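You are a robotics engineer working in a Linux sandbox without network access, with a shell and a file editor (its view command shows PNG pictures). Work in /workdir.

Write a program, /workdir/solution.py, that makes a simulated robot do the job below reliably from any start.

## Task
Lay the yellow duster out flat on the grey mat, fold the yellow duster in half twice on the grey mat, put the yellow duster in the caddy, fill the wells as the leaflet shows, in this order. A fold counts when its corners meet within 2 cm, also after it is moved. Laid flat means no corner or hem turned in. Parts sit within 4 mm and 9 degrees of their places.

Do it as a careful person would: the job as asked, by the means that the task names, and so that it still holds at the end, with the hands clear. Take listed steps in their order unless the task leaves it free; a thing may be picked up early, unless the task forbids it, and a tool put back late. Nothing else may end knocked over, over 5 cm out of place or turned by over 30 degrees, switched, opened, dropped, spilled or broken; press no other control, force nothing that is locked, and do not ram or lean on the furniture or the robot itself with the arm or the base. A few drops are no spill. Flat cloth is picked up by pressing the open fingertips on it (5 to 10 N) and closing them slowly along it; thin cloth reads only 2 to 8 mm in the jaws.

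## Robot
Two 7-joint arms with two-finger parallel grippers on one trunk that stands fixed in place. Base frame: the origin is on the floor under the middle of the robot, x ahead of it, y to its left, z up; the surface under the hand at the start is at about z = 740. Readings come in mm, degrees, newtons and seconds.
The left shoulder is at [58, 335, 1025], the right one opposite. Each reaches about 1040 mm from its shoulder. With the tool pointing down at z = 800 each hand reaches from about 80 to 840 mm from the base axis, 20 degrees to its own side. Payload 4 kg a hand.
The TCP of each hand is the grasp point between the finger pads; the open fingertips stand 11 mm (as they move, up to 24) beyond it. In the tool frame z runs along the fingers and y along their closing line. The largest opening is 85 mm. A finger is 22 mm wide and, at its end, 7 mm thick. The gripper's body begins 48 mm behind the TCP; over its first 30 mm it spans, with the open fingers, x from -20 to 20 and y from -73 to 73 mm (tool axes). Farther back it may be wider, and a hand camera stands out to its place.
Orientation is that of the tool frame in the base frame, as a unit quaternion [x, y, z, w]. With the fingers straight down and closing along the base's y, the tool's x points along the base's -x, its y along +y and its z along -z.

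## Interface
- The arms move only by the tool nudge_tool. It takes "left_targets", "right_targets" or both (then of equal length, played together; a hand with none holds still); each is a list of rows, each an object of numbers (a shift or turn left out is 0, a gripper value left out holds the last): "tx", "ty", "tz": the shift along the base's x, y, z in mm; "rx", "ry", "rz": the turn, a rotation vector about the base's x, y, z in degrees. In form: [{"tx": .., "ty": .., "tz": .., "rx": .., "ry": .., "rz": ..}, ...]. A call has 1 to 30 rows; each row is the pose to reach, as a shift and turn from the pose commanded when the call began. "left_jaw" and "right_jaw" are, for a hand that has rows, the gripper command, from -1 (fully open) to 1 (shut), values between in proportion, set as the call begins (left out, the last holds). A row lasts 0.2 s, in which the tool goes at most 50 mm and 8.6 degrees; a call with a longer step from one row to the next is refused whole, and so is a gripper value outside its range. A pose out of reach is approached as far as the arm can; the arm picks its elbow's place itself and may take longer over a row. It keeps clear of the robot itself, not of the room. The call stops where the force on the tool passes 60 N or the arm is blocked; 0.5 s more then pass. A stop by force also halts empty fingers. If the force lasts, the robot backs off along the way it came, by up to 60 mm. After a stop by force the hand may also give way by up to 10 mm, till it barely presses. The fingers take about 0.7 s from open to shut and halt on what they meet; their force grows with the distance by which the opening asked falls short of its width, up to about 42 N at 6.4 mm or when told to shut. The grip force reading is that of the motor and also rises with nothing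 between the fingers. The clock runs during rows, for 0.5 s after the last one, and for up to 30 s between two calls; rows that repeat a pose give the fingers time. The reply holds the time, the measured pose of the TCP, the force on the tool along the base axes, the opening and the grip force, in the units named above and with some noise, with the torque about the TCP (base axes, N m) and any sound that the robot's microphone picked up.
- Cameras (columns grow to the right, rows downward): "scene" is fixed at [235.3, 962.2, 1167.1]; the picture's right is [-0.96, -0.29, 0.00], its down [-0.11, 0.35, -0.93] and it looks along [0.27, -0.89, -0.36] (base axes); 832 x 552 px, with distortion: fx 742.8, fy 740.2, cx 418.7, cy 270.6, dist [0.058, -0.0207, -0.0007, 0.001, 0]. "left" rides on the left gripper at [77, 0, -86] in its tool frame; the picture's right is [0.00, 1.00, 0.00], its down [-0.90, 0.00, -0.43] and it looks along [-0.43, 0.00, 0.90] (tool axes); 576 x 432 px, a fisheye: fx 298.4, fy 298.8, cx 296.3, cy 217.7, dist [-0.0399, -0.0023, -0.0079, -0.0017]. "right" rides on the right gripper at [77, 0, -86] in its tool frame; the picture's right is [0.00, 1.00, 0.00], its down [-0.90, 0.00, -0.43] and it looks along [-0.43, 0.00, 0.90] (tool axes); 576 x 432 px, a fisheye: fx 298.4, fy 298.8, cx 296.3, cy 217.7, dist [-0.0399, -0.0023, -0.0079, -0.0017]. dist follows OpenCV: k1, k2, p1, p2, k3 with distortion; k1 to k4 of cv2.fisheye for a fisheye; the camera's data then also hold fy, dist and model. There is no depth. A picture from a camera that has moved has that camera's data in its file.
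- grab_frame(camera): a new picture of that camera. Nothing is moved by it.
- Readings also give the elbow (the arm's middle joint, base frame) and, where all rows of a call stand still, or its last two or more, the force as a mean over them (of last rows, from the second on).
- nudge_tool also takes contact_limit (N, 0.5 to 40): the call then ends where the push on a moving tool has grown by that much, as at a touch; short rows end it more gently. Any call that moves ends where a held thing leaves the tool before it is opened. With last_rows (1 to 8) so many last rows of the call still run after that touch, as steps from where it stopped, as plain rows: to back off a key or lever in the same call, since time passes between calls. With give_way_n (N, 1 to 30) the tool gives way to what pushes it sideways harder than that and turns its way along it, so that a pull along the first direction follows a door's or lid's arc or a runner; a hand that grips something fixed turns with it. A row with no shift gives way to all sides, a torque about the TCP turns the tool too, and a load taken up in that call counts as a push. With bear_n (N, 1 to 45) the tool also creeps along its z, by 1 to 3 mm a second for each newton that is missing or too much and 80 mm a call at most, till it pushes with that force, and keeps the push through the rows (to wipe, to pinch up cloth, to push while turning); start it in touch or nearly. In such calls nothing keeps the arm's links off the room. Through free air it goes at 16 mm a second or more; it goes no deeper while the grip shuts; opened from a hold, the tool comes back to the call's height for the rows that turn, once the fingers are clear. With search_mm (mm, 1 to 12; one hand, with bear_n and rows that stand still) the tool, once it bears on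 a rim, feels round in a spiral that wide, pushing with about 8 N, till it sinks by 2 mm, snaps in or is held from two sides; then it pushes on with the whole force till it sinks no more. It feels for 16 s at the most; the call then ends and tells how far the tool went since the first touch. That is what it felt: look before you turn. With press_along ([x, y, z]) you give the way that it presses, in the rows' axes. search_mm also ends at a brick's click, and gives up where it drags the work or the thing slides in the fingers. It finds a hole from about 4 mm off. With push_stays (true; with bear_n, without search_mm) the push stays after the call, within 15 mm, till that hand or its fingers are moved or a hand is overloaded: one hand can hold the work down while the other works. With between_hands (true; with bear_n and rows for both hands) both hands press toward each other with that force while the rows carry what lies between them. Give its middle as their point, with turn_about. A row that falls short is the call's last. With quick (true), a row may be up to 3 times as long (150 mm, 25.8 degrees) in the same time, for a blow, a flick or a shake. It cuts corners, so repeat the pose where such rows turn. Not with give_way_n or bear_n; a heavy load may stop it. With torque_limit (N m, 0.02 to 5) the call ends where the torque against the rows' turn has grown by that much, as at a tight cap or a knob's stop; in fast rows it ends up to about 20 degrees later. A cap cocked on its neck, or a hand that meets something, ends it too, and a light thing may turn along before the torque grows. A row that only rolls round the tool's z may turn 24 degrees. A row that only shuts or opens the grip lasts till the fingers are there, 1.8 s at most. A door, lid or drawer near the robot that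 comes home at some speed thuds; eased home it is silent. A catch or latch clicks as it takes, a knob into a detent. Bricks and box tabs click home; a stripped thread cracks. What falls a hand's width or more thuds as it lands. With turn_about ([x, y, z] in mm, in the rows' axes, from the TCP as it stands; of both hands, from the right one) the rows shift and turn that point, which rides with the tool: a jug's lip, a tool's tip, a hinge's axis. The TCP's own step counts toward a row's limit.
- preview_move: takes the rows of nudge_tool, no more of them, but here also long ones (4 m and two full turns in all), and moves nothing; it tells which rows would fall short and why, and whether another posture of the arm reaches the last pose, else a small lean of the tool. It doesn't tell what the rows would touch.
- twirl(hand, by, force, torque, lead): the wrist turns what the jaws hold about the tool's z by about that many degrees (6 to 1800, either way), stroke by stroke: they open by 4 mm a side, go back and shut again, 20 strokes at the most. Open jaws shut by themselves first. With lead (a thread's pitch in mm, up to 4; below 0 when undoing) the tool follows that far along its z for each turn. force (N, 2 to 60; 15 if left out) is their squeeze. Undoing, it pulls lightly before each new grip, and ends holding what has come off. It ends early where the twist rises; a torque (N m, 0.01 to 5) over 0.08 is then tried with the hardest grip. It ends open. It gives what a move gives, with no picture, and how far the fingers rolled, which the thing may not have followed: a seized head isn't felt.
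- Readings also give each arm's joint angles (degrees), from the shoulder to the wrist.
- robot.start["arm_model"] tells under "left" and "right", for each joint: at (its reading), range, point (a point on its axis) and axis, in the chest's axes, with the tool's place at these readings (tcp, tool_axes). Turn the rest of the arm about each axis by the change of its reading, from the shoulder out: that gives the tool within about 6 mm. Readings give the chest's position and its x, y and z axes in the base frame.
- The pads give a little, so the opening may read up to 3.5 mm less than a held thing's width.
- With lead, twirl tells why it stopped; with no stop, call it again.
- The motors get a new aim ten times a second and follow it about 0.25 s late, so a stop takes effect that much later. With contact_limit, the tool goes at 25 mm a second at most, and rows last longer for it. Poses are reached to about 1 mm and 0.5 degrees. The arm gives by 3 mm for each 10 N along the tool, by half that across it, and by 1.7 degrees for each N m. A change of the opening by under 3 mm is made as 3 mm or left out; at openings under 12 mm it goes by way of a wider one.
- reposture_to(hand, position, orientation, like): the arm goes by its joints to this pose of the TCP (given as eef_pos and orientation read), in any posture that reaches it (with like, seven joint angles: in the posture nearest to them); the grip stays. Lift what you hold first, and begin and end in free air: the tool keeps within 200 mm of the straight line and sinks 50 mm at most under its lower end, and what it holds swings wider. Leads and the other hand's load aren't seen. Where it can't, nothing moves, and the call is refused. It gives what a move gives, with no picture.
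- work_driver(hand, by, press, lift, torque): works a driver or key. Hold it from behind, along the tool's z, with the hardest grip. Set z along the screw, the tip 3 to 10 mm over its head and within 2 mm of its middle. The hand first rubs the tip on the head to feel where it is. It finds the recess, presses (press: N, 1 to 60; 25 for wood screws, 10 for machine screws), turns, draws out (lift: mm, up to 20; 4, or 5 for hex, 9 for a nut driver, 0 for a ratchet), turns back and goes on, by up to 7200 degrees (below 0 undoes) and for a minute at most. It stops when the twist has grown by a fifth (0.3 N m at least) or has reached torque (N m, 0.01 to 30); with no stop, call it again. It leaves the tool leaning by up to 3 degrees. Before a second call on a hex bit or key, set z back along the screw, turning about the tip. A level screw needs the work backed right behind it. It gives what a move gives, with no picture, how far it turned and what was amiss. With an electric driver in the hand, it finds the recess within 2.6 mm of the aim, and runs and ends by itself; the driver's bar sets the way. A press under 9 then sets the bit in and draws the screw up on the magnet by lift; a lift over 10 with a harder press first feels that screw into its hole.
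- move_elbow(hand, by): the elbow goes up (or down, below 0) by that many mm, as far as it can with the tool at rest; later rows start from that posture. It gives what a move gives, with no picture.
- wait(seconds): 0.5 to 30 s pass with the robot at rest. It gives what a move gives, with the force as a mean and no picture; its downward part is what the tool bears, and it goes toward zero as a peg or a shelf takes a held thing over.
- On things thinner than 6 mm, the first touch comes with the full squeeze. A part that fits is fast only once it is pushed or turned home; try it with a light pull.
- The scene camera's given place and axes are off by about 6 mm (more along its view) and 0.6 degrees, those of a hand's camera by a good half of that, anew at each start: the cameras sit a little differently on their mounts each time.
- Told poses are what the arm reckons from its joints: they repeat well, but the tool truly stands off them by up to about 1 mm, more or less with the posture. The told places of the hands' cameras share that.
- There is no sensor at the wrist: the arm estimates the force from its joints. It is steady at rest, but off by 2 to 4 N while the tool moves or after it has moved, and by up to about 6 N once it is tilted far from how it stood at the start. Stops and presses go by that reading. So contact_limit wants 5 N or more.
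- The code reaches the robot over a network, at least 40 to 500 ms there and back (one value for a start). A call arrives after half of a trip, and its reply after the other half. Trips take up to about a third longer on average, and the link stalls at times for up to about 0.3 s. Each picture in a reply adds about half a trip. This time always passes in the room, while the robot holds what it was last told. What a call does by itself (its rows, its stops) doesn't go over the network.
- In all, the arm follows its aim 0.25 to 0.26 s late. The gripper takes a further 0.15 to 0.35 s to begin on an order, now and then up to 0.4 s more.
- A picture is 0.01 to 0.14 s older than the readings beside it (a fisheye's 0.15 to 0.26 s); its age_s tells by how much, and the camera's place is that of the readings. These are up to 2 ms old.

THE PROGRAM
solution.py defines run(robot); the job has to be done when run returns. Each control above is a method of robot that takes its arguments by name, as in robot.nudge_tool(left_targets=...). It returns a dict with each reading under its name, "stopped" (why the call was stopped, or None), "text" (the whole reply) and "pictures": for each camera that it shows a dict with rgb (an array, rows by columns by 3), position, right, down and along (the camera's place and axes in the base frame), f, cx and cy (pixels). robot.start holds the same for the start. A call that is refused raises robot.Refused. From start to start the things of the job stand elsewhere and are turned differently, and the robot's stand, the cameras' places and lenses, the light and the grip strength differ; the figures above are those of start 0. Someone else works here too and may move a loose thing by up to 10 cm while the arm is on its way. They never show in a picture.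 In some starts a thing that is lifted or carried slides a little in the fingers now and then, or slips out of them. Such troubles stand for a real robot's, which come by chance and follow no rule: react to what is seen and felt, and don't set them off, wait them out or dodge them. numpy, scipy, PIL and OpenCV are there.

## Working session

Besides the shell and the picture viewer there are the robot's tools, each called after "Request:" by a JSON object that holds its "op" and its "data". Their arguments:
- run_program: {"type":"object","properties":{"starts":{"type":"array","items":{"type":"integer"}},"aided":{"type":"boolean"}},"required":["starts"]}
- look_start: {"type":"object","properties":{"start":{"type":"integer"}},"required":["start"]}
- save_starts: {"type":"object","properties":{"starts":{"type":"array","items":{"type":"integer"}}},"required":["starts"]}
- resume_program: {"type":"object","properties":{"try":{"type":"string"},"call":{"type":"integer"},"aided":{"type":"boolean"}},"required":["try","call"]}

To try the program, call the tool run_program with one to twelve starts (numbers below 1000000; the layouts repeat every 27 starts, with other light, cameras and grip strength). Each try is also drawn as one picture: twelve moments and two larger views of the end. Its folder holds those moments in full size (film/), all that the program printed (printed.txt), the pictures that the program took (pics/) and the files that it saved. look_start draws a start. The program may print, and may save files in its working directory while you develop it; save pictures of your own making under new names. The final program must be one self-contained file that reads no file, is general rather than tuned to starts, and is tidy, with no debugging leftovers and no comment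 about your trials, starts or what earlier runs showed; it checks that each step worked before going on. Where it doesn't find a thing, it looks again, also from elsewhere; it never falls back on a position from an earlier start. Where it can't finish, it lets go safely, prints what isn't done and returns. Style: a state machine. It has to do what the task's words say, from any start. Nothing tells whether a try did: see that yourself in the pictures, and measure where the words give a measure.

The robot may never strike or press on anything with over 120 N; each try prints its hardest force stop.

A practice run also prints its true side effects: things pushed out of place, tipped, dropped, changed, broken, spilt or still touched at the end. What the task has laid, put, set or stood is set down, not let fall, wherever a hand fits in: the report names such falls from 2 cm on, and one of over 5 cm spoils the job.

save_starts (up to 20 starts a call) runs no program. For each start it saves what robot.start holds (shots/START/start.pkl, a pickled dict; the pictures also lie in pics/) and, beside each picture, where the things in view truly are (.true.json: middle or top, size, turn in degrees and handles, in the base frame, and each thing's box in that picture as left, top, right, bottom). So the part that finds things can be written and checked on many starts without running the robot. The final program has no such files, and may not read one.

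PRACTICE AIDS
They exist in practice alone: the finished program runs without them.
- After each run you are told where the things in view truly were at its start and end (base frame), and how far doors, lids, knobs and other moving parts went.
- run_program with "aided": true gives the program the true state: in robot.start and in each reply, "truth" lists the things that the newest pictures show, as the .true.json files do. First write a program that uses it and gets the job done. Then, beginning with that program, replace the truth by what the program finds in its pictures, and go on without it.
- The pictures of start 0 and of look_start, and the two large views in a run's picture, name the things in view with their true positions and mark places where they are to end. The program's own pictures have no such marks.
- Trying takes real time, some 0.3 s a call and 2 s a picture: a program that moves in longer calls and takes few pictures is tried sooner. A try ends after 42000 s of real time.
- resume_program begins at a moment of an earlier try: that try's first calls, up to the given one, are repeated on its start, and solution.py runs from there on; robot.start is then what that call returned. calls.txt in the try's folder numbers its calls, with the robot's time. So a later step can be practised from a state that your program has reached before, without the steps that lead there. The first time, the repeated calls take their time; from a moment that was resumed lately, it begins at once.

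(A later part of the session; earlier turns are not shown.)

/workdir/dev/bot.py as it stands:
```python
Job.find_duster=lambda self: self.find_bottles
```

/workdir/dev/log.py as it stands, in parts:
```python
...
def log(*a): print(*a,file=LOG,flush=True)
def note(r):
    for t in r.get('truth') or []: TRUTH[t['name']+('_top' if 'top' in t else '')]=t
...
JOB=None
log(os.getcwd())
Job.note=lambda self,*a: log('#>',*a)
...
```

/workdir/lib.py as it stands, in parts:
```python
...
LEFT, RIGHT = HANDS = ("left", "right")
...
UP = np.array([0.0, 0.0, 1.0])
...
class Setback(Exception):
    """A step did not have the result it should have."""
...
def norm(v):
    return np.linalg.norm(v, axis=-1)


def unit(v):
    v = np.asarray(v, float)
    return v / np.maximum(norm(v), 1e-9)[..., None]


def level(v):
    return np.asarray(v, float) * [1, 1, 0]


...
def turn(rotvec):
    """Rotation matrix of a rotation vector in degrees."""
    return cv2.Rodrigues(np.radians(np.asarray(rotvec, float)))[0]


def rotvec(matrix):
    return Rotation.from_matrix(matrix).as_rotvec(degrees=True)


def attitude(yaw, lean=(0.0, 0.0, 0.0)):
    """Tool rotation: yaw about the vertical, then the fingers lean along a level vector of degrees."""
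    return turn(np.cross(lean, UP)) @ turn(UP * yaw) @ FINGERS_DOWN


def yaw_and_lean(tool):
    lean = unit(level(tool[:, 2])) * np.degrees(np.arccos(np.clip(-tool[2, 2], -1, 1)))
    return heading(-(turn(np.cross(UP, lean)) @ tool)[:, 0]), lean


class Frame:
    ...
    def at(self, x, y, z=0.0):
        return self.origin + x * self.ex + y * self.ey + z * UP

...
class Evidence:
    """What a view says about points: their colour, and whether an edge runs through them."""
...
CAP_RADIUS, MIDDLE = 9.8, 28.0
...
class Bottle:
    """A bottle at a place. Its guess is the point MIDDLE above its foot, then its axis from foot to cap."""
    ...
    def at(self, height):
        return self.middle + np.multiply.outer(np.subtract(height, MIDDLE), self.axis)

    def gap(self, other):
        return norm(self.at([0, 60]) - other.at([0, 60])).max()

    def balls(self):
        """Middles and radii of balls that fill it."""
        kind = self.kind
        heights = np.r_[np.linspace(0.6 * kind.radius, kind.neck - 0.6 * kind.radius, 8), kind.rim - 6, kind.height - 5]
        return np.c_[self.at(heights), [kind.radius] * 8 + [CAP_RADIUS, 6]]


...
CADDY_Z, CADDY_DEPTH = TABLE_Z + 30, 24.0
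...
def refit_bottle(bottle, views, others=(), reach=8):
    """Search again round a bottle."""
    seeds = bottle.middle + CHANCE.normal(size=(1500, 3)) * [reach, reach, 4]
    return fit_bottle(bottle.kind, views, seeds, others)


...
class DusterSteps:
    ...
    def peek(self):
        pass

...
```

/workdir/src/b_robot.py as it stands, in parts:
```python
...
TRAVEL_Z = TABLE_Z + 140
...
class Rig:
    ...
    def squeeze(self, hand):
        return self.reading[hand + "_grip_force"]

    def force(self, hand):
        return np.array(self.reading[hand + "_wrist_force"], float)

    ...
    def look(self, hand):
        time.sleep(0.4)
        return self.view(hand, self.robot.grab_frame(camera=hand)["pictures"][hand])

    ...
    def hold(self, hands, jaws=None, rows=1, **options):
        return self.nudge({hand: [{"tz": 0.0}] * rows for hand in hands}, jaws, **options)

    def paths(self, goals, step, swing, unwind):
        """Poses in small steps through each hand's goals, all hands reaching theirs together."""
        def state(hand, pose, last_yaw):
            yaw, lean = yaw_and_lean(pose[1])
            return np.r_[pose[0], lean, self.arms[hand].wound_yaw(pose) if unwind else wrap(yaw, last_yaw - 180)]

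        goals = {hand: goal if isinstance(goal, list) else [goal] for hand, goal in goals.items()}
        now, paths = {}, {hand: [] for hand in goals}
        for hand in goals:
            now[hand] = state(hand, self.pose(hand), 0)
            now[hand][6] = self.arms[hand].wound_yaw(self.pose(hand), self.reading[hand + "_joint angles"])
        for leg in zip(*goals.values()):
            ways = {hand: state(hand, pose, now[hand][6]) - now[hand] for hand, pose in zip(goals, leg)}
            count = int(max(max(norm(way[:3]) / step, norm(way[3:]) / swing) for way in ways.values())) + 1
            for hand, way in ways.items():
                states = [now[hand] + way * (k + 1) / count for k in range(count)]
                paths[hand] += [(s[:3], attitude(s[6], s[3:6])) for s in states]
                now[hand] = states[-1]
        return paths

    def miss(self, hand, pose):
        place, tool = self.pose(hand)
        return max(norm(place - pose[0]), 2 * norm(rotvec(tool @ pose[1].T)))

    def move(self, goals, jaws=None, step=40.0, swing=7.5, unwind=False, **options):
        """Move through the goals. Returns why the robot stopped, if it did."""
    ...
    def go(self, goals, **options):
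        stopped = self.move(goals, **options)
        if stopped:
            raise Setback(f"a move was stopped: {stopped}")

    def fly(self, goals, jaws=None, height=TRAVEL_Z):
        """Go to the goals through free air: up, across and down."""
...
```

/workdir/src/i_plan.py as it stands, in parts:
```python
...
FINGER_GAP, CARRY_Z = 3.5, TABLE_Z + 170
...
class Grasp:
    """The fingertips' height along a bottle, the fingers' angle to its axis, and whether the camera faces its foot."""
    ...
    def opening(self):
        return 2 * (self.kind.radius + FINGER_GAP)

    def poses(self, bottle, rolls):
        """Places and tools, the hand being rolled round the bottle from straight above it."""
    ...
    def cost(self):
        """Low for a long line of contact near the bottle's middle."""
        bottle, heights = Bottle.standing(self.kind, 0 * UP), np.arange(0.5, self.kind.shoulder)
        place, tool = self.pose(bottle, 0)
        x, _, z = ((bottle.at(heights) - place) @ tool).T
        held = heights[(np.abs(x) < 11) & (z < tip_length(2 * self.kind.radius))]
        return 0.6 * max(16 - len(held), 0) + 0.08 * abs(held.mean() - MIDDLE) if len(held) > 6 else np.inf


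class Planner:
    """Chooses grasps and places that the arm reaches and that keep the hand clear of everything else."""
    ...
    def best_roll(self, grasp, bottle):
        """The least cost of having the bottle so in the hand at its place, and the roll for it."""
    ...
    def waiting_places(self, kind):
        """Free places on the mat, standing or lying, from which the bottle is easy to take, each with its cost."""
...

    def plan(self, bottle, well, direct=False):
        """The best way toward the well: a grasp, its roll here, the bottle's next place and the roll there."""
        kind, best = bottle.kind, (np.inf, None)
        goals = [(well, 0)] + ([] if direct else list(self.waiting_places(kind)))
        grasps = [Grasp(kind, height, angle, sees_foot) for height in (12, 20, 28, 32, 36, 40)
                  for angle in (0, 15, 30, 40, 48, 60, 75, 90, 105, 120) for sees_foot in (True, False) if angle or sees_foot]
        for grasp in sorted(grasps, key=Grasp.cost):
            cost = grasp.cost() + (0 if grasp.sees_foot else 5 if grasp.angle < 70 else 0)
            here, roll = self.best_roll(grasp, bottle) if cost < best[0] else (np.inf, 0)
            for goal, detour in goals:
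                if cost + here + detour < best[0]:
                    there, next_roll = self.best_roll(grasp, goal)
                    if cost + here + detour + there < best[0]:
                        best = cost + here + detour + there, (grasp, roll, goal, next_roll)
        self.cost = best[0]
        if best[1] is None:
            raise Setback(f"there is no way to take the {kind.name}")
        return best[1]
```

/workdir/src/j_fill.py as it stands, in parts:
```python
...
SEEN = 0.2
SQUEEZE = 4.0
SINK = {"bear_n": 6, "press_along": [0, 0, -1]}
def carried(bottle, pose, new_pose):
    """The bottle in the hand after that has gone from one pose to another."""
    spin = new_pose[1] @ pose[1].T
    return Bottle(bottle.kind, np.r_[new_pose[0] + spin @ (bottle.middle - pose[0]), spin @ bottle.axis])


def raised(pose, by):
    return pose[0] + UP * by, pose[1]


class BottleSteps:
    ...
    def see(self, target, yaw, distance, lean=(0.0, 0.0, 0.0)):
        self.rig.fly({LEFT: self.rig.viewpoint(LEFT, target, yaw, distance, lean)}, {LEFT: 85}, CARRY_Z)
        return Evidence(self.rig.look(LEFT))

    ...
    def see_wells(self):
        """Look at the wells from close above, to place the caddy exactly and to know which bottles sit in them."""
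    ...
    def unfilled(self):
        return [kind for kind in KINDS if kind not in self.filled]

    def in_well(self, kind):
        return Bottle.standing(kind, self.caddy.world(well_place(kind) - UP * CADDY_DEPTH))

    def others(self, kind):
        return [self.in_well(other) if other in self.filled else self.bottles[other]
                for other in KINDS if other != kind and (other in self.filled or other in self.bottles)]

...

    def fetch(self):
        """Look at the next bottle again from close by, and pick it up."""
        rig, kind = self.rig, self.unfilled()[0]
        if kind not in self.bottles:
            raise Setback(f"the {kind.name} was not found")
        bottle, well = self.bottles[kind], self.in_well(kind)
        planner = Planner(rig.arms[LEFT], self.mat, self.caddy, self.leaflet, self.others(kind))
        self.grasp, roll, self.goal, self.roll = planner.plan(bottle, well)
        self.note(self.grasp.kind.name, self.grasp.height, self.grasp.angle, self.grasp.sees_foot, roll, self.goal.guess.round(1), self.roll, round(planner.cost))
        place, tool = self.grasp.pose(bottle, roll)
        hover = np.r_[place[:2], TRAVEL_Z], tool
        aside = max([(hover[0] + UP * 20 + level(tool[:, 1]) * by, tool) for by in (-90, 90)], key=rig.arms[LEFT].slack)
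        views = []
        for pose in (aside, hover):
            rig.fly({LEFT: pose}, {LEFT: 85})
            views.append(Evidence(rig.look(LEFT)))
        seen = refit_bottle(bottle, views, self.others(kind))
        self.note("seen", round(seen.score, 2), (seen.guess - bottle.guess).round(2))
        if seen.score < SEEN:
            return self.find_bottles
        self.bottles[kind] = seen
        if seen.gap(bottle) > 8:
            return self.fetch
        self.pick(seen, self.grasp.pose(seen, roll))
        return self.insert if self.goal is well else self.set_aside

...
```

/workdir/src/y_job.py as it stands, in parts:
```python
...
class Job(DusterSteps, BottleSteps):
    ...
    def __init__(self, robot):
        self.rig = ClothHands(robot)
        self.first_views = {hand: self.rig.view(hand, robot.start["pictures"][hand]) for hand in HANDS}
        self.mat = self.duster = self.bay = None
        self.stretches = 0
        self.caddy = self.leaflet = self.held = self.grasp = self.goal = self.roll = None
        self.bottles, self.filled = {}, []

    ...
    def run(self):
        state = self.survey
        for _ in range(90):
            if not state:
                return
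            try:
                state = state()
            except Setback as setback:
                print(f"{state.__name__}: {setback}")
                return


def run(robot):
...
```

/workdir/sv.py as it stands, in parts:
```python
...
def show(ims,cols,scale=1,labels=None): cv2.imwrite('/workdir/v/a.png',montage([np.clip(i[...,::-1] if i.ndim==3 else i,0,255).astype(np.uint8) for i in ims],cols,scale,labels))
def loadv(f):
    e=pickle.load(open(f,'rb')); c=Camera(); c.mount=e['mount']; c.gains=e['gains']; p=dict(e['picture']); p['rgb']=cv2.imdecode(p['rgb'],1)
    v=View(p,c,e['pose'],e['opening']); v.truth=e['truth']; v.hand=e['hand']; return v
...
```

```bash
cd /workdir; cat > bl.sh <<'E'
#!/bin/bash
# bl.sh RUN START : bottle trace
sed -n '/^## find_bottles/,$p' runs/$1_start$2/log.txt | grep -E '^(#>|!!|##)|look left [a-z]|stopped|force|block' | grep -v '^## \(fetch\|insert\|check_wells\|set_aside\) [0-9]* *$' | sed 's/  */ /g' | cut -c1-${3:-220}
E
chmod +x bl.sh; for s in 297 305; do ./bl.sh 086 $s | tail -n +10; done; ./bl.sh 086 298 | tail -n +10 | head -70;  python - <<'E'
from dev._v import *
ims=[loadv(f'runs/086_start299/view{n:03d}l.pkl').rgb for n in (25,27,29,31)]
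show(ims,2,1)
E
```

```text
#> wells 0.45 [99.9 0.1 0. ]
#> silver paint 40 15 True -165 [642.3 231. 774. 0. 0. 1. ] -135 2
#> seen 0.35 [-0.68 0.28 -0.01 0. 0. 0. ]
## insert 32 sil[384, 324, 884, 0, 0]
34 look left sil[644, 232, 818, 1, 0]
#> held 0.35 0.28 [-2.6 -1.8 -4.3] [-1.3 -1.3 -0. ] y [ 0.7 -0.7 -0. ]
#> well 0.31 [-0.5 0.2 0. ]
#> sunk [642.3 231. 746. ] [-1.2 0. 10.7]
## check_wells 38 sil[643, 232, 783, 0, 0]
#> wells 0.44 [99.5 0.1 0. ]
#> [np.float64(0.17)]
#> gold paint 36 0 True -135 [642.2 183.4 774. 0. 0. 1. ] -90 1
#> seen 0.32 [-0.85 -0.48 -0.21 0. 0. 0. ]
## insert 49 gol[563, 388, 888, 0, 0]
51 look left gol[643, 184, 819, 0, 0]
#> held 0.36 0.23 [-0.6 -1. -1. ] [-0. 7.6 -0.5] y [1. 0. 0.]
#> well 0.36 [0.5 0.2 0. ]
#> sunk [642.2 183.4 746. ] [-0.8 0.1 13.2]
#> searched [ 4.2 -1.4 -1.1] time: 152.0
left_wrist_force: [3.0, 5.5, 6.3]
left_mean force: [1.12, 0.75, 5.81]
left_grip_force: 17.8
## check_wells 57 cad[517, 159, 755, 0, -90] sil[645, 232, 783, 0, 0] gol[646, 183, 783, 0, 0]
#> wells 0.42 [102.9 0.2 0. ]
#> [np.float64(0.22), np.float64(0.29)]
#> black paint 36 0 True -180 [645.6 135.7 774. 0. 0. 1. ] -90 1
#> seen 0.47 [-0.8 -0.51 0. 0. 0. 0. ]
## insert 68 bla[564, 322, 888, 1, 0]
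70 look left bla[646, 137, 819, 1, 0]
#> held 0.18 0.16 [-0.4 -1.2 -3.3] [-0. -0.6 -0. ] y [1. 0. 0.]
#> well 0.39 [-0.8 -1. 0. ]
#> sunk [645.6 135.7 746. ] [0.1 0.2 8.5]
## check_wells 74 bla[645, 137, 783, 0, 0]
#> wells 0.41 [99.8 0. 0. ]
#> [np.float64(0.21), np.float64(0.27), np.float64(0.12)]
#> glue 36 0 True -180 [645.8 88. 774. 0. 0. 1. ] -90 1
#> seen 0.36 [-0.68 -0.2 -1.24 0. 0. 0. ]
## insert 85 whi[426, 380, 898, 0, 0]
87 look left whi[646, 89, 828, 1, 0]
#> held 0.5 0.43 [-0.5 0.7 1. ] [-0. -0.2 0. ] y [ 1. -0. 0.]
#> well 0.31 [-0.4 -0.9 0. ]
#> sunk [645.8 88. 746. ] [-0.1 0.3 13.3]
#> searched [ 0.2 1.3 -5.5] time: 245.0
left_wrist_force: [-3.3, 7.2, 4.6]
left_mean force: [0.95, 0.63, 5.06]
left_grip_force: 10.4
## check_wells 93 whi[646, 88, 792, 0, 0]
#> wells 0.41 [99.2 1. 0. ]
#> [np.float64(0.22), np.float64(0.27), np.float64(0.15), np.float64(0.34)]
#> red dauber 28 0 True -180 [592.1 231.9 774. 0. 0. 1. ] -180 1
#> seen 0.37 [-1.47 -0.22 -1.01 0. 0. 0. ]
## insert 104 red[505, 298, 890, 1, 0]
106 look left red[594, 232, 813, 0, 0]
#> held 0.15 0.13 [-2. 0.3 -3.6] [-2.2 -0. -0. ] y [ 0. -1. 0.]
#> well 0.38 [-0.4 -1. 0. ]
#> sunk [592.1 231.9 746. ] [-1.1 0.2 5.9]
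## check_wells 110 red[593, 233, 776, 0, 0]
#> wells 0.41 [100.1 -0.3 0. ]
#> [np.float64(0.21), np.float64(0.28), np.float64(0.13), np.float64(0.35), np.float64(0.26)]
#> blue dauber 36 40 True 0 [592.6 183.8 774. 0. 0. 1. ] 15 9
#> seen 0.4 [ 0.04 -0.69 -0.88 0.02 -0. 0. ]
## insert 121 blu[512, 457, 894, 90, 0]
!! insert nudge_tool was refused: row 4 steps farther than a row can; nothing moved
## end 121 
#> wells 0.43 [100.2 -0.5 0. ]
#> silver paint 40 15 True 90 [734.1 391. 774. 0. 0. 1. ] -45 2
#> seen 0.23 [-0.31 0.26 -0. 0. 0. 0. ]
## insert 32 sil[665, 535, 886, 1, 0]
35 look left sil[734, 390, 820, 1, 0]
#> held 0.23 0.11 [ 0.6 -2.7 -2.3] [-5.8 5.7 -0.6] y [0.7 0.7 0. ]
#> well 0.35 [-0.4 0.2 0. ]
#> sunk [734.1 391. 746. ] [-0.5 0. 15.3]
#> searched [ 2. -1.5 -0.4] time: 123.2
left_wrist_force: [0.0, 3.1, 7.0]
left_mean force: [0.94, 0.43, 6.8]
left_grip_force: 18.2
## check_wells 41 cad[610, 311, 755, 0, -87] sil[735, 390, 783, 0, 0]
#> wells 0.42 [100.2 -1.7 0. ]
#> [np.float64(0.18)]
#> gold paint 40 15 True 45 [736.8 341.6 774. 0. 0. 1. ] 75 2
#> seen 0.38 [ 0.33 0.01 -0.08 0. 0. 0. ]
## insert 53 gol[768, 495, 884, 1, 0]
55 look left gol[736, 341, 819, 1, 0]
#> held 0.43 0.43 [-0. 0.9 -1.1] [0.1 0.5 0. ] y [-1. 0.3 0. ]
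#> well 0.34 [0.4 0.2 0. ]
#> sunk [736.8 341.6 746. ] [-0.8 0.3 17.2]
#> searched [-3.8 -1.6 -0. ] time: 176.9
left_wrist_force: [-1.2, 8.8, 6.9]
left_mean force: [0.39, 0.35, 6.76]
left_grip_force: 19.4
## check_wells 61 cad[605, 310, 755, 0, -87] sil[730, 389, 783, 0, 0] gol[733, 340, 783, 0, 0]
#> wells 0.36 [95.9 -0.8 0. ]
#> [np.float64(0.23), np.float64(0.29)]
#> black paint 40 15 True 0 [734.9 292.6 774. 0. 0. 1. ] 75 2
#> seen 0.31 [ 1.48 -0.38 -2.46 0. 0. 0. ]
## insert 73 bla[643, 585, 886, 1, 0]
76 look left bla[735, 290, 821, 1, 0]
#> held 0.28 0.21 [-0.2 0.8 -1.5] [ 0.7 2.6 -0. ] y [-1. 0.3 -0. ]
#> well 0.32 [-0.4 -0.1 0. ]
#> sunk [734.9 292.6 746. ] [-0.2 0.9 15.1]
#> searched [ 3.6 -4.6 -3. ] time: 238.4
left_wrist_force: [3.8, 4.8, 5.1]
left_mean force: [0.22, 1.39, 7.15]
left_grip_force: 18.0
## check_wells 82 cad[609, 306, 755, 0, -88] sil[735, 384, 783, 0, 0] gol[737, 335, 783, 0, 0] bla[738, 286, 783, 0, 0] gre[721, 440, 764, 60, 0]
#> wells 0.39 [103.2 -4.2 0. ]
#> [np.float64(0.21), np.float64(0.28), np.float64(0.19)]
#> glue 40 15 True -180 [740.2 240.8 774. 0. 0. 1. ] -75 2
#> seen 0.27 [-0.93 0.23 2.01 0. 0. 0. ]
## insert 93 whi[619, 492, 895, 0, 0]
95 look left whi[739, 242, 828, 1, 0]
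#> held 0.47 0.45 [-0.3 -0.1 1.3] [-0.3 1.1 0. ] y [1. 0.3 0. ]
#> well 0.29 [-0.7 -1.4 0. ]
#> sunk [740.2 240.8 746. ] [-0.5 0.7 10.7]
## check_wells 99 whi[740, 239, 792, 0, 0]
#> wells 0.4 [99.8 -0.7 0. ]
#> [np.float64(0.25), np.float64(0.27), np.float64(0.24), np.float64(0.43)]
#> red dauber 36 48 True 0 [682.3 381.1 774. 0. 0. 1. ] -75 12
#> seen 0.37 [ 1.02 0.16 5.83 -0. -0.04 0. ]
## insert 110 red[442, 541, 887, 90, 0]
!! insert nudge_tool was refused: row 2 steps farther than a row can; nothing moved
## end 110 
#> wells 0.44 [99.6 -0. 0. ]
#> silver paint 40 48 True 0 [557.7 391.7 774. 0. 0. 1. ] 120 7
#> seen 0.37 [ 0.55 0.43 -0.15 -0. 0. 0. ]
## insert 32 sil[367, 637, 898, 90, 0]
34 look left sil[557, 391, 818, 0, 0]
#> held 0.1 0.09 [-1.3 1.9 0.1] [ 1.8 -3.2 -0.1] y [-0.9 -0.5 -0. ]
#> well 0.26 [-1.1 1.4 0. ]
#> sunk [557.7 391.7 746. ] [-0.6 0.3 13.1]
#> searched [-2.7 -9.9 0.1] time: 117.8
left_wrist_force: [4.7, 3.4, 6.1]
left_mean force: [-2.08, -0.85, 5.83]
left_grip_force: 19.1
## check_wells 40 cad[427, 312, 755, 0, -91] sil[556, 382, 783, 0, 0] red[367, 443, 763, 62, 0]
#> wells 0.42 [97.4 -8.9 0. ]
#> [np.float64(0.19)]
#> gold paint 36 0 True -135 [555.5 334.6 774. 0. 0. 1. ] -75 1
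#> seen 0.33 [-0.53 -0.56 -0.22 0. 0. 0. ]
## insert 51 gol[549, 549, 888, 1, 0]
53 look left gol[555, 335, 819, 1, 0]
#> held 0.31 0.22 [ 0. -0.3 1.5] [-2.1 7.8 -0.7] y [1. 0.3 0. ]
#> well 0.3 [ 0.2 -0.4 0. ]
#> sunk [555.5 334.6 746. ] [-0.1 -0.5 0.1]
## check_wells 57 gol[555, 334, 783, 0, 0]
#> wells 0.42 [99.9 -0. 0. ]
#> [np.float64(0.24), np.float64(0.32)]
#> black paint 36 0 True -180 [555. 286.9 774. 0. 0. 1. ] -75 1
#> seen 0.32 [-0.6 -0.35 -0.27 0. 0. 0. ]
## insert 68 bla[460, 585, 888, 0, 0]
70 look left bla[555, 287, 820, 0, 0]
#> held 0.19 0.17 [ 0.7 -1.5 -2.5] [ 0.1 -0.3 -0. ] y [1. 0.3 0. ]
#> well 0.35 [-0.3 -0.7 0. ]
#> sunk [555. 286.9 746. ] [-0.9 0.2 9.4]
## check_wells 74 bla[554, 287, 783, 0, 0]
#> wells 0.41 [ 1.002e+02 -1.000e-01 0.000e+00]
#> [np.float64(0.24), np.float64(0.28), np.float64(0.22)]
#> glue 36 0 True -180 [554.7 239.1 774. 0. 0. 1. ] -75 1
#> seen 0.31 [-0.44 -0.24 -0.96 0. 0. 0. ]
## insert 85 whi[543, 485, 898, 1, 0]
87 look left whi[554, 238, 828, 1, 0]
#> held 0.44 0.36 [ 0.4 -0.4 1.7] [-0.1 0.4 -0. ] y [ 1. 0.3 -0. ]
#> well 0.27 [-0.4 -0.7 0. ]
#> sunk [554.7 239.1 746. ] [ 0.1 0.5 13.8]
#> searched [ 4.7 2.9 -5.6] time: 240.6
left_wrist_force: [0.0, -1.3, 3.8]
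left_mean force: [-1.13, -1.98, 5.27]
left_grip_force: 9.4
## check_wells 92 cad[429, 314, 755, 0, -90] sil[557, 385, 783, 0, 0] gol[557, 338, 783, 0, 0] bla[557, 291, 783, 0, 0] whi[559, 243, 792, 0, 0] red[366, 443, 764, 60, 0]
#> wells 0.4 [102.8 3.2 0. ]
#> [np.float64(0.23), np.float64(0.28), np.float64(0.24), np.float64(0.36)]
#> red dauber 32 30 True 0 [506. 385.7 774. 0. 0. 1. ] -75 8
#> seen 0.45 [ 0.66 -1.21 -1.95 -0.01 -0.06 -0.1 ]
## insert 103 red[366, 443, 888, 60, 0]
105 look left red[506, 386, 811, 1, 0]
#> held 0.29 0.13 [-1.7 4.6 3.3] [ 2.5 -9.2 -0.8] y [1. 0.3 0. ]
#> well 0.26 [-0.5 0.8 0. ]
#> sunk [506. 385.7 746. ] [-0.3 -0.4 13.7]
#> searched [ 8.9 -0.7 0.6] time: 295.7
left_wrist_force: [1.3, 2.2, 4.4]
left_mean force: [-0.47, -0.38, 5.88]
left_grip_force: 18.3
## check_wells 110 cad[435, 316, 755, 0, -92] sil[566, 383, 783, 0, 0] gol[563, 336, 783, 0, 0] bla[561, 289, 783, 0, 0] whi[562, 241, 792, 0, 0] red[514, 386, 776, 0, 0]
#> wells 0.41 [105. -0.9 0. ]
#> [np.float64(0.24), np.float64(0.3), np.float64(0.22), np.float64(0.32), np.float64(0.26)]
#> blue dauber 28 0 True -135 [512.1 337.9 774. 0. 0. 1. ] -150 1
#> seen 0.32 [-0.91 -0.38 -1.51 0. 0. 0. ]
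## insert 121 blu[396, 503, 889, 0, 0]
123 look left blu[512, 338, 813, 0, 0]
#> held 0.3 0.21 [-1.6 -0.6 -3.1] [-2.2 -1.3 -0.1] y [ 0.5 -0.9 0. ]
#> well 0.34 [ 0.1 -0.4 0. ]
#> sunk [512.1 337.9 746. ] [-0. 0.1 11.1]
```

View /workdir/v/a.png

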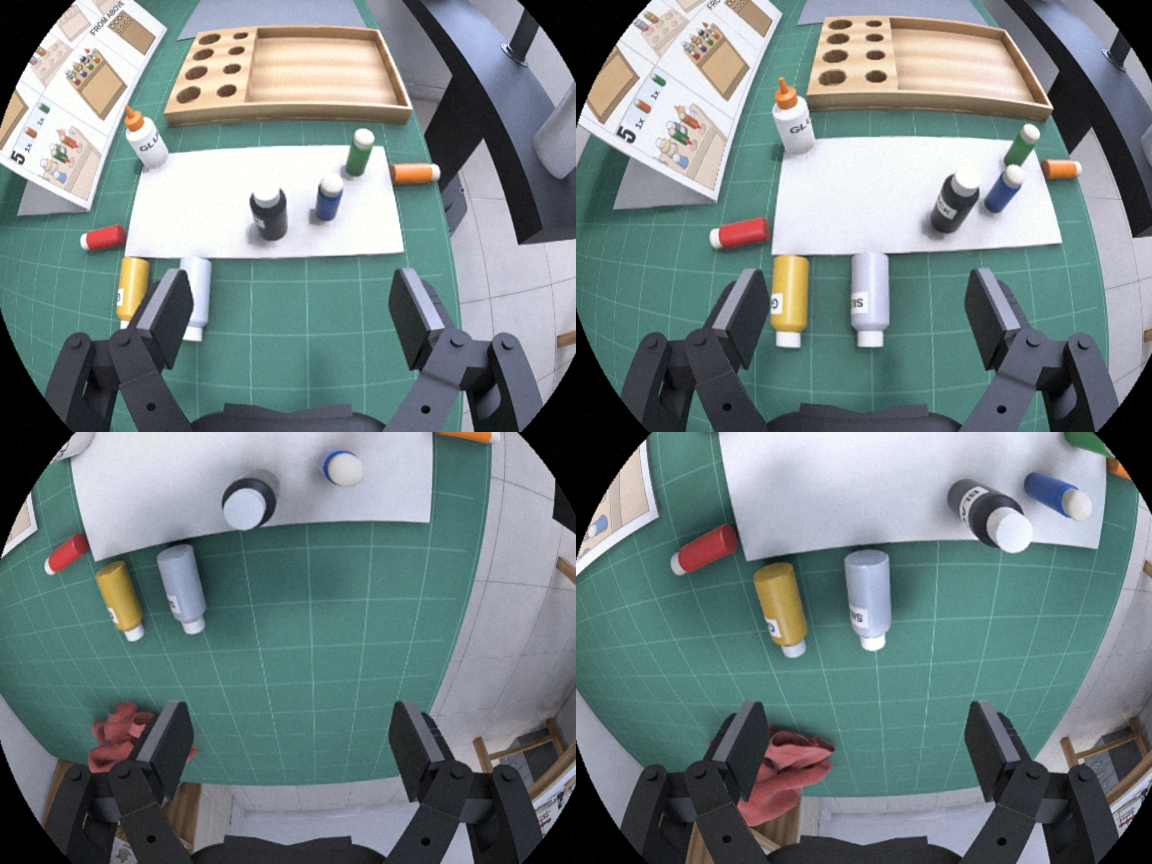

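```bash
cd /workdir; ./bl.sh 086 298 | tail -n 12; grep -B8 -A3 'insert 85' runs/086_start297/log.txt | cut -c1-150;  ./bl.sh 086 299 | grep -A70 'insert' | grep -v '^#> \(wells\|\[np\)' | head -70; python - <<'E'
from dev._v import *
ims=[]
for s,ns in ((297,(34,51,70,87,106)),(298,(34,105,123))):
    for n in ns:
        v=loadv(f'runs/086_start{s}/view{n:03d}l.pkl'); im=v.rgb.copy(); c=cv2.findContours(np.uint8(v.clear),cv2.RETR_LIST,cv2.CHAIN_APPROX_NONE)[0]; cv2.drawContours(im,c,-1,(255,0,255),1); ims.append(im[130:432,150:450])
show(ims,4,1.5)
E
```

```text
#> seen 0.34 [-8.71 0.54 1.83 -1.99 0.17 0. ]
#> green dauber 32 30 True 0 [511.1 290.3 774. 0. 0. 1. ] 45 11
#> seen 0.23 [ 8.42 -0.22 -1.52 1.99 -0.17 0. ]
#> green dauber 40 75 False 0 [500.2 78.2 772. 0. 0. 1. ] 15 14
#> seen 0.34 [-9.52 0.33 0.23 -1.99 0.18 0. ]
#> green dauber 32 30 True 0 [511.1 290.3 774. 0. 0. 1. ] 45 12
#> seen 0.24 [10.01 -0.79 -0.53 1.99 -0.18 0. ]
#> green dauber 40 75 False 0 [500.2 78.2 772. 0. 0. 1. ] 15 14
#> seen 0.34 [-9.38 0.97 1.42 -1.99 0.17 0. ]
#> green dauber 32 30 True 0 [511.1 290.3 774. 0. 0. 1. ] 45 11
#> seen 0.25 [ 9.43 -1.03 -1.42 1.99 -0.15 0. ]
## end 405 
79 nudge t206 l p[424, 379, 880] F[1, 2, 0] w85.1 g0 q[8, 22, 20, 116, -10, 44, 18]  
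80 look left 
#> seen 0.36 [-0.68 -0.2  -1.24  0.    0.    0.  ]
81 nudge t209 l p[425, 379, 880] F[1, 2, 1] w41.6 g0 q[8, 22, 20, 116, -10, 44, 18]  
82 nudge t210 l p[425, 379, 878] F[1, 2, -1] w41.6 g0 q[8, 22, 20, 116, -10, 44, 18]  
83 nudge t214 l p[424, 380, 804] F[1, 2, 1] w41.6 g0 q[3, 31, 15, 121, -16, 30, 24]  
84 nudge t216 l p[424, 380, 804] F[1, 1, 0] w33.3 g10 q[3, 31, 15, 121, -16, 30, 24]  
85 nudge t218 l p[424, 380, 910] F[2, 1, -1] w33.3 g10 q[7, 18, 20, 114, -8, 50, 17]  
## insert 85 whi[426, 380, 898, 0, 0]
86 nudge t222 l p[646, 87, 840] F[2, 2, 0] w33.3 g10 q[37, 58, 36, 58, -32, 72, -95]  
87 look left whi[646, 89, 828, 1, 0]
#> held 0.5 0.43 [-0.5  0.7  1. ] [-0.  -0.2  0. ] y [ 1. -0.  0.]
## insert 256 sil[593, 531, 896, 90, 0]
258 look left sil[638, 283, 826, 0, 0]
#> held 0.16 0.05 [ 7.3 14.2 3.4] [-12.4 -21.6 -6. ] y [-0.9 0.5 0. ]
#> well 0.13 [-1.7 3.2 0. ]
#> sunk [637. 281.5 746. ] [-1.3 -0.5 1.5]
## check_wells 262 sil[637, 282, 783, 0, 0]
#> gold paint 36 75 False 0 [434.3 -22.4 772. 0. 0. 1. ] 0 14
#> seen 0.42 [ 0.2 -0.86 -0.64 -0.01 -0. 0. ]
## set_aside 273 gol[660, 533, 897, 90, 0]
275 look left gol[433, -24, 811, 1, 0]
#> held 0.36 0.32 [-0.2 0.2 -0.2] [ 0.6 -0. -0. ] y [-0. -1. 0.]
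## fetch 280 gol[432, -24, 781, 0, 0]
#> gold paint 36 0 True -180 [637.4 233.7 774. 0. 0. 1. ] -90 1
#> seen 0.34 [-3.76 -0.75 -1.82 0. 0. 0. ]
## insert 289 gol[433, -25, 886, 0, 0]
291 look left gol[637, 233, 815, 0, 0]
#> held 0.35 0.22 [-0.5 1.5 0.4] [ 0. 9.4 -0.8] y [ 1. -0. 0.]
#> well 0.4 [-1.7 0.5 0. ]
#> sunk [637.4 233.7 746. ] [-0.3 0.2 2.6]
## check_wells 296 gol[637, 234, 783, 0, 0]
#> black paint 36 0 True -180 [637.5 186.1 774. 0. 0. 1. ] -90 1
#> seen 0.42 [-0.77 0.43 -0.49 0. 0. 0. ]
## insert 311 bla[522, 454, 889, 1, 0]
313 look left bla[636, 187, 818, 1, 0]
#> held 0.18 0.15 [-0.4 -1.7 -1.8] [0. 0.4 0. ] y [ 1. -0. 0.]
#> well 0.41 [ 1. -0.9 0. ]
#> sunk [637.5 186.1 746. ] [ 0.3 -0.7 0. ]
## check_wells 317 bla[635, 186, 783, 0, 0]
#> glue 36 0 True -180 [638.4 138.4 774. 0. 0. 1. ] -90 1
#> seen 0.32 [-1.63 -0.12 -1.72 0. 0. 0. ]
## insert 328 whi[667, 365, 899, 0, 0]
330 look left whi[637, 139, 830, 0, 0]
#> held 0.51 0.41 [-0.5 -0.3 0.6] [ 0. -0.6 -0. ] y [1. 0. 0.]
#> well 0.29 [1.3 0.3 0. ]
#> sunk [638.4 138.4 746. ] [-0.2 -0.7 -1.5]
## check_wells 334 whi[636, 139, 792, 0, 0]
#> red dauber 28 105 False 0 [514.3 -20.6 755. -1. -0. 0. ] 0 16
#> seen 0.5 [-0.54 0.68 -0.92 0. -0.01 0. ]
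## set_aside 345 red[716, 472, 892, 90, 0]
347 look left red[512, -21, 786, 89, 0]
#> held 0.39 0.38 [-0.2 -0.5 -3.8] [0.1 0. 2.7] y [-0. 1. 0.]
## fetch 351 red[512, -22, 755, 90, 0]
#> red dauber 40 75 False 0 [585.2 281.4 774. 0. 0. 1. ] -90 7
#> seen 0.46 [ 1.28 -0.29 -0.77 0. -0.01 0. ]
## insert 360 red[513, -21, 893, 90, 0]
362 look left red[584, 280, 812, 1, 0]
#> held 0.34 0.23 [ 0.3 -6. -7.7] [-0. -5.6 -0.3] y [-1. 0. 0.]
#> well 0.28 [ 1.4 -0.7 0. ]
#> sunk [585.2 281.4 746. ] [-0.1 -0.2 -0.6]
## check_wells 367 red[584, 281, 776, 0, 0]
#> blue dauber 28 0 True -180 [585.3 233.6 774. 0. 0. 1. ] -150 1
#> seen 0.38 [-1.12 1.35 0. 0. 0. 0. ]
## insert 378 blu[469, 439, 888, 0, 0]
380 look left blu[584, 233, 811, 0, 0]
#> held 0.25 0.16 [-2.1 -0.6 -3.6] [-2.2 -1.3 -0. ] y [ 0.5 -0.9 0. ]
#> well 0.41 [ 0.6 -0.2 0. ]
#> sunk [585.3 233.6 746. ] [-0.5 0.8 -0.2]
## check_wells 384 blu[584, 234, 776, 0, 0]
#> green dauber 28 0 True -180 [585.8 185.9 774. 0. 0. 1. ] 150 1
#> seen 0.42 [-1.18 0.56 -0.4 0. 0. 0. ]
## insert 395 gre[435, 387, 888, 2, 0]
397 look left gre[586, 184, 812, 2, 0]
#> held 0.08 0.05 [-2.2 1.3 -4. ] [-1.9 1.1 -0. ] y [-0.5 -0.9 -0. ]
#> well 0.38 [-0.2 -0.1 0. ]
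#> sunk [585.8 185.9 746. ] [-0.2 0.5 -0.6]
## check_wells 402 gre[585, 185, 776, 0, 0]
#> orange dauber 28 105 True 0 [514.3 -20.6 755. -1. -0. 0. ] 0 16
#> seen 0.47 [ 2.08 1.09 1.59 0. -0. 0. ]
## set_aside 413 ora[363, 394, 890, 90, 0]
415 look left ora[510, -21, 783, 90, 0]
```

View /workdir/v/a.png

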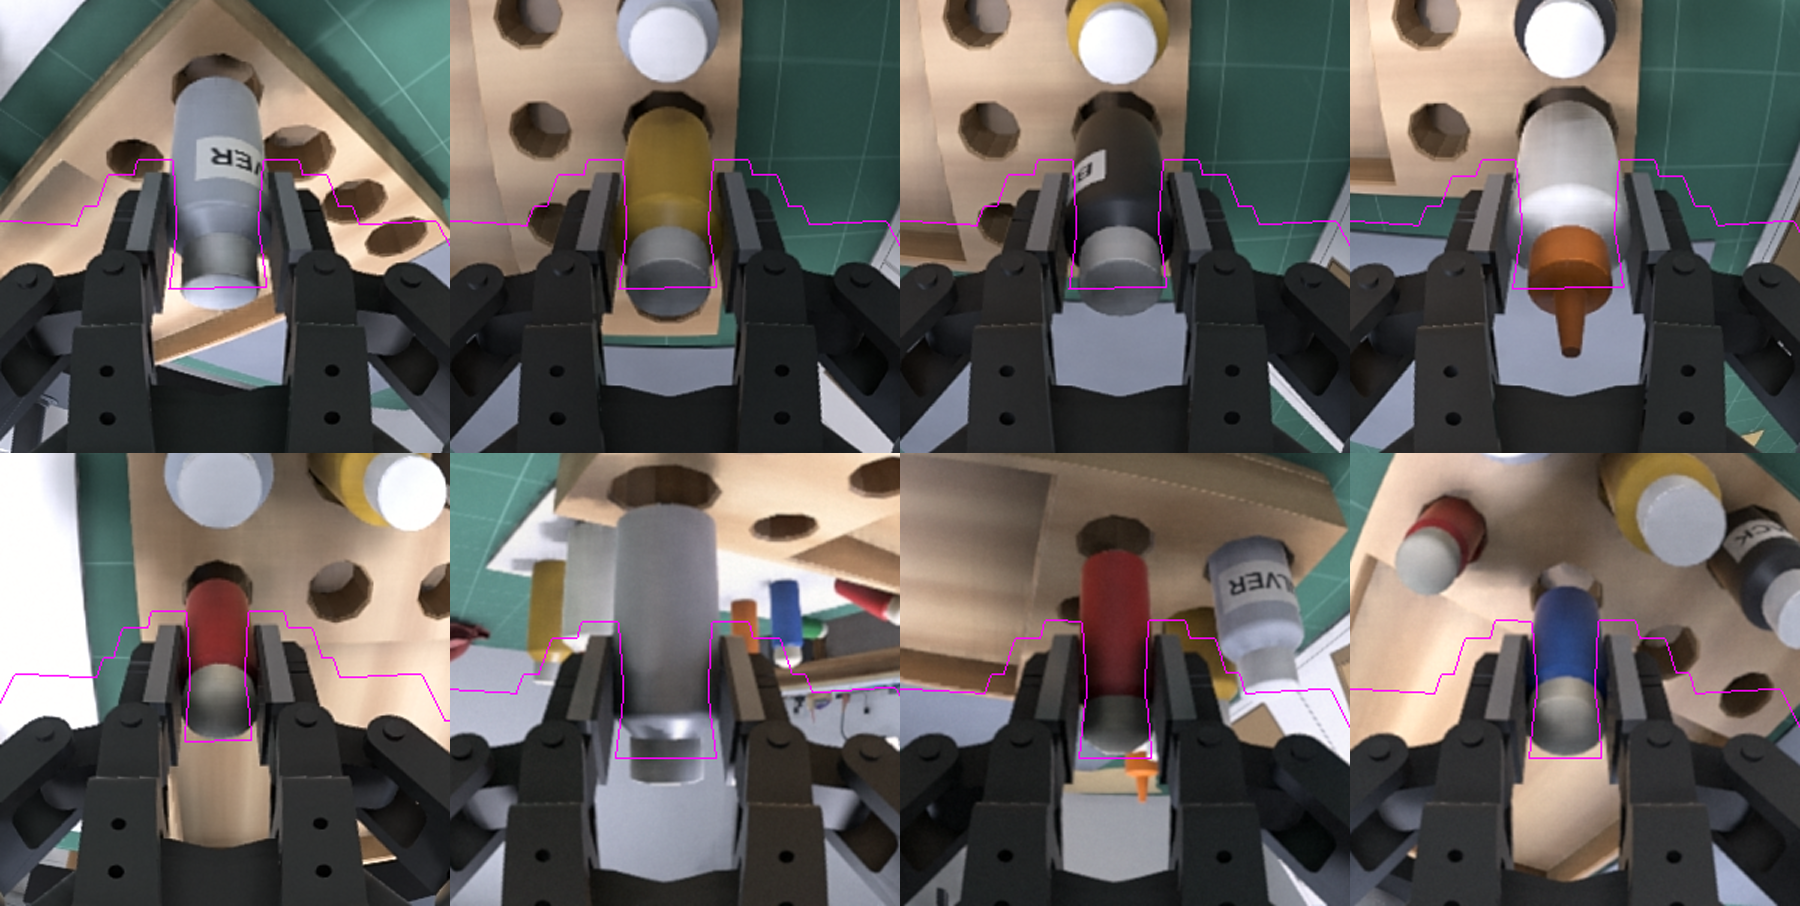

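```bash
cd /workdir; python - <<'E'
def sub(p,a,b,n=1):
    s=open(p).read(); assert a in s,(p,a); open(p,'w').write(s.replace(a,b) if n==0 else s.replace(a,b,n))
p='src/b_robot.py'
sub(p,'''        goals = {hand: goal if isinstance(goal, list) else [goal] for hand, goal in goals.items()}
''','''        def poses(start, way, count):
            return [(s[:3], attitude(s[6], s[3:6])) for s in start + np.outer(np.arange(count + 1) / count, way)]

        def rows_needed(start, way):
            tools = [tool for _, tool in poses(start, way, 8)]
            return max(norm(way[:3]) / step, *(8 * norm(rotvec(b @ a.T)) / swing for a, b in zip(tools, tools[1:])))

        goals = {hand: goal if isinstance(goal, list) else [goal] for hand, goal in goals.items()}
''')
sub(p,'''            count = int(max(max(norm(way[:3]) / step, norm(way[3:]) / swing) for way in ways.values())) + 1
            for hand, way in ways.items():
                states = [now[hand] + way * (k + 1) / count for k in range(count)]
                paths[hand] += [(s[:3], attitude(s[6], s[3:6])) for s in states]
                now[hand] = states[-1]
''','''            count = int(max(rows_needed(now[hand], way) for hand, way in ways.items())) + 1
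            for hand, way in ways.items():
                paths[hand] += poses(now[hand], way, count)[1:]
                now[hand] = now[hand] + way
''')
p='src/i_plan.py'
s=open(p).read(); i=s.index('    def plan(self')
s=s[:i]+'''    def best_goal(self, grasp, goals, budget=np.inf):
        """Of places with their costs the cheapest for the grasp: its whole cost, the place and the roll there."""
        best = budget, None, 0
        for goal, detour in goals:
            if detour < best[0]:
                cost, roll = self.best_roll(grasp, goal)
                best = min(best, (detour + cost, goal, roll), key=lambda choice: choice[0])
        return best

    def plan(self, bottle, well, failed):
        """The best way toward the well: a grasp, its roll here, the bottle's next place and the roll there."""
        kind, budget, best = bottle.kind, np.inf, None
        goals = [(well, 0), *self.waiting_places(kind)]
        grasps = [Grasp(kind, height, angle, sees_foot) for height in (12, 20, 30, 33, 36, 40)
                  for angle in (0, 15, 30, 40, 48, 60, 75, 90, 105, 120) for sees_foot in (True, False) if angle or sees_foot]
        for grasp in sorted(grasps, key=Grasp.cost):
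            cost = grasp.cost() + 8 * sum(other.kind == kind and other.angle == grasp.angle for other in failed)
            here, roll = self.best_roll(grasp, bottle) if cost < budget else (np.inf, 0)
            if cost + here < budget:
                there, goal, next_roll = self.best_goal(grasp, goals, budget - cost - here)
                if goal:
                    budget, best = cost + here + there, (grasp, roll, goal, next_roll)
        self.cost = budget
        if best is None:
            raise Setback(f"there is no way to take the {kind.name}")
        return best
'''
s=s.replace('''        return 0.6 * max(16 - len(held), 0) + 0.08 * abs(held.mean() - MIDDLE) if len(held) > 6 else np.inf''','''        if len(held) < 7:
            return np.inf
        return 0.6 * max(16 - len(held), 0) + 0.08 * abs(held.mean() - MIDDLE) + 5 * (self.angle < 70 and not self.sees_foot)''')
open(p,'w').write(s)
p='src/j_fill.py'
s=open(p).read(); i=s.index('    def fetch(self')
s=s[:i]+'''    def planner(self, kind):
        return Planner(self.rig.arms[LEFT], self.mat, self.caddy, self.leaflet, self.others(kind))

    def fetch(self):
        """Look at the next bottle again from close by, and pick it up."""
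        kind = self.unfilled()[0]
        if kind not in self.bottles:
            raise Setback(f"the {kind.name} was not found")
        bottle, well, planner = self.bottles[kind], self.in_well(kind), self.planner(kind)
        self.grasp, roll, self.goal, self.roll = planner.plan(bottle, well, self.failed)
        self.note(self.grasp.kind.name, self.grasp.height, self.grasp.angle, self.grasp.sees_foot, roll, self.goal.guess.round(1), self.roll, round(planner.cost))
        tool = self.grasp.pose(bottle, roll)[1]
        yaw, lean = yaw_and_lean(tool)
        views = [self.see(bottle.middle, yaw, distance, lean / 3 + side * level(tool[:, 1])) for side, distance in ((25, 250), (-5, 220))]
        seen = refit_bottle(bottle, views, self.others(kind))
        self.note("seen", round(seen.score, 2), (seen.guess - bottle.guess).round(2))
        if seen.score < 0.65 * bottle.score:
            return self.find_bottles
        self.bottles[kind] = seen
        if seen.gap(bottle) > 8:
            return self.fetch
        self.pick(seen, self.grasp.pose(seen, roll))
        return self.insert if self.goal is well else self.set_aside

    def pick(self, bottle, pose):
        """Come down gently with the fingers on both sides of the bottle, grip it and lift it."""
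        rig, width = self.rig, 2 * bottle.kind.radius
        way = unit(UP - pose[1][:, 1] * pose[1][2, 1])
        above = pose[0] + way * (bottle.balls()[:, 2].max() + 44 - pose[0][2]), pose[1]
        rig.fly({LEFT: (np.r_[above[0][:2], TRAVEL_Z], pose[1])}, {LEFT: self.grasp.opening})
        rig.go({LEFT: above}, step=20)
        self.peek()
        self.lower(pose, 4, 4)
        if rig.miss(LEFT, pose) > 7:
            raise Setback(f"the hand met something on its way to the {bottle.kind.name}")
        rig.hold([LEFT], {LEFT: width - SQUEEZE}, rows=2)
        place, tool = rig.pose(LEFT)
        centred = np.r_[bottle.middle - tool[:, 1] * ((bottle.middle - place) @ tool[:, 1]), unit(bottle.axis - tool[:, 1] * (bottle.axis @ tool[:, 1]))]
        self.held = Bottle(bottle.kind, centred), (place, tool)
        self.check_hold()
        self.note("grip", rig.opening(LEFT), rig.squeeze(LEFT))
        rig.go({LEFT: [(place + way * 12, tool), (np.r_[place[:2], CARRY_Z], tool)]}, step=15)
        self.check_hold()

    def lower(self, pose, step, near):
        """Move gently until the hand is near the pose or really bears on something."""
        for _ in range(3):
            before = self.rig.pose(LEFT)[0]
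            self.rig.move({LEFT: pose}, step=step, contact_limit=7)
            if self.rig.miss(LEFT, pose) < near or self.rig.force(LEFT)[2] > 6 or norm(self.rig.pose(LEFT)[0] - before) < 1:
                return

    def holds(self):
        return self.held is not None and abs(self.rig.opening(LEFT) - 2 * self.held[0].kind.radius + 0.8) < 3

    def check_hold(self):
        if not self.holds():
            raise Setback(f"the hand does not hold the {self.held[0].kind.name}")

    def in_hand(self):
        return carried(*self.held, self.rig.pose(LEFT))

    def carry_over(self, foot_z):
        """Bring the bottle over its goal, and see how it lies in the fingers. Returns the pose that puts it at the goal."""
        rig, goal = self.rig, self.goal
        pose = self.grasp.pose(goal, self.roll)
        rig.fly({LEFT: raised(pose, foot_z - goal.at(0)[2])}, height=CARRY_Z)
        self.check_hold()
        view, bottle = Evidence(rig.look(LEFT)), self.in_hand()
        self.note("inhand", rig.robot.n, bottle.kind.name, bottle.guess.round(4).tolist())
        self.seen = bottle, view
        tool = turn(np.degrees(np.cross(carried(*self.held, pose).axis, goal.axis))) @ pose[1]
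        return pose[0] + goal.at(0) - carried(*self.held, (pose[0], tool)).at(0), tool

    def let_go(self):
        rig = self.rig
        rig.hold([LEFT], {LEFT: self.grasp.opening}, rows=2)
        self.held = None
        place, tool = rig.pose(LEFT)
        rig.go({LEFT: [(place + UP * 40, tool), (np.r_[place[:2], TRAVEL_Z], tool)]}, step=15)

    def set_aside(self):
        """Put the bottle down on the mat, to take it with a better grasp."""
        rig, kind = self.rig, self.goal.kind
        pose = self.carry_over(self.goal.at(0)[2] + 25)
        rig.go({LEFT: raised(pose, 8)}, step=6)
        self.lower(raised(pose, -4), 1.2, 2)
        self.note("down", (self.in_hand().at(0) - self.goal.at(0)).round(1), rig.force(LEFT))
        self.bottles[kind] = Bottle(kind, self.goal.guess, SEEN)
        self.let_go()
        return self.fetch

    def insert(self):
        """Lower the bottle into its well, feeling for it if it comes down on the rim."""
        rig, kind = self.rig, self.goal.kind
        pose = self.carry_over(CADDY_Z + 12)
        rig.go({LEFT: raised(pose, CADDY_DEPTH + 7)}, step=5)
        self.lower(raised(pose, -4), 1.5, 8)
        self.note("sunk", (self.in_hand().at(0) - self.goal.at(0)).round(1), rig.force(LEFT))
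        if self.in_hand().at(0)[2] > CADDY_Z - 6:
            rig.hold([LEFT], rows=5, search_mm=7, **SINK)
            self.note("searched", (self.in_hand().at(0) - self.goal.at(0)).round(1))
        if self.in_hand().at(0)[2] > CADDY_Z - CADDY_DEPTH / 2:
            raise Setback(f"the {kind.name} did not go into its well")
        self.let_go()
        self.filled.append(kind)
        return self.check_wells

    def check_wells(self):
        view = self.see_wells()
        return self.fetch if self.unfilled() else None

    def recover(self):
        """Get the hand clear, put down what it still holds, and look for everything anew."""
        rig = self.rig
        self.failed += [self.grasp] if self.grasp else []
        place, tool = rig.pose(LEFT)
        rig.move({LEFT: (np.r_[place[:2], max(place[2], CARRY_Z)], tool)}, step=12)
        if self.holds():
            planner = self.planner(self.grasp.kind)
            _, self.goal, self.roll = planner.best_goal(self.grasp, planner.waiting_places(self.grasp.kind))
            return self.set_aside
        self.held = None
        return self.find_bottles
'''
s=s.replace('SQUEEZE = 4.0','SQUEEZE = 6.5')
open(p,'w').write(s)
p='src/y_job.py'
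sub(p,'self.bottles, self.filled = {}, []','self.bottles, self.filled, self.failed = {}, [], []')
sub(p,'''                print(f"{state.__name__}: {setback}")
                return''','''                print(f"{state.__name__}: {setback}")
                if not self.caddy or len(self.failed) > 5:
                    return
                state = self.recover''')
sub(p,'range(90)','range(60)')
sub('dev/log.py',"log(os.getcwd())","log(os.getcwd()); np.set_printoptions(suppress=True,linewidth=200)")
E
python build.py dev/log.py dev/bot.py; python -c "exec(open('dev/_smoke.py').read())" 2>&1 | tail
```

```text
7 fold_twice:-4 ('left', [329.0, 46.0, 811.0], [37.0, 29.0, -0.0, 125.0, -38.0, 21.0, 179.0])
8 fold_twice:-18 ('right', [627.0, -4.0, 771.0], [26.0, 86.0, 0.0, 2.0, -9.0, 108.0, -29.0]) check_packet:-18 ('right', [626.0, -4.0, 893.0], [25.0, 76.0, 0.0, 2.0, -12.0, 113.0, -23.0])
13 fold_twice:-4 ('left', [438.0, 38.0, 781.0], [30.0, 40.0, -0.0, 107.0, -29.0, 29.0, 179.0])
14 fold_twice:-18 ('right', [639.0, 8.0, 785.0], [29.0, 85.0, -0.0, 2.0, -3.0, 112.0, -28.0]) check_packet:-18 ('right', [626.0, -57.0, 901.0], [32.0, 78.0, -0.0, 2.0, 15.0, 124.0, -17.0])
15 fold_twice:-5 ('left', [276.0, 40.0, 811.0], [45.0, 26.0, 0.0, 132.0, -46.0, 15.0, 180.0])
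16 check_flat:-2 ('right', [674.0, 124.0, 880.0], [41.0, 70.0, -0.0, 18.0, 10.0, 82.0, -43.0])
20 fold_twice:-4 ('left', [388.0, 66.0, 811.0], [30.0, 32.0, -0.0, 118.0, -32.0, 26.0, -179.0])
21 check_flat:-1 ('right', [723.0, 25.0, 880.0], [31.0, 69.0, -0.0, 19.0, 5.0, 83.0, -30.0])
22 check_flat:-3 ('right', [722.0, 33.0, 880.0], [31.0, 70.0, 0.0, 17.0, 5.0, 84.0, -27.0])
23 fold_twice:-5 ('left', [288.0, 47.0, 811.0], [42.0, 27.0, 0.0, 131.0, -46.0, 16.0, -180.0])
```

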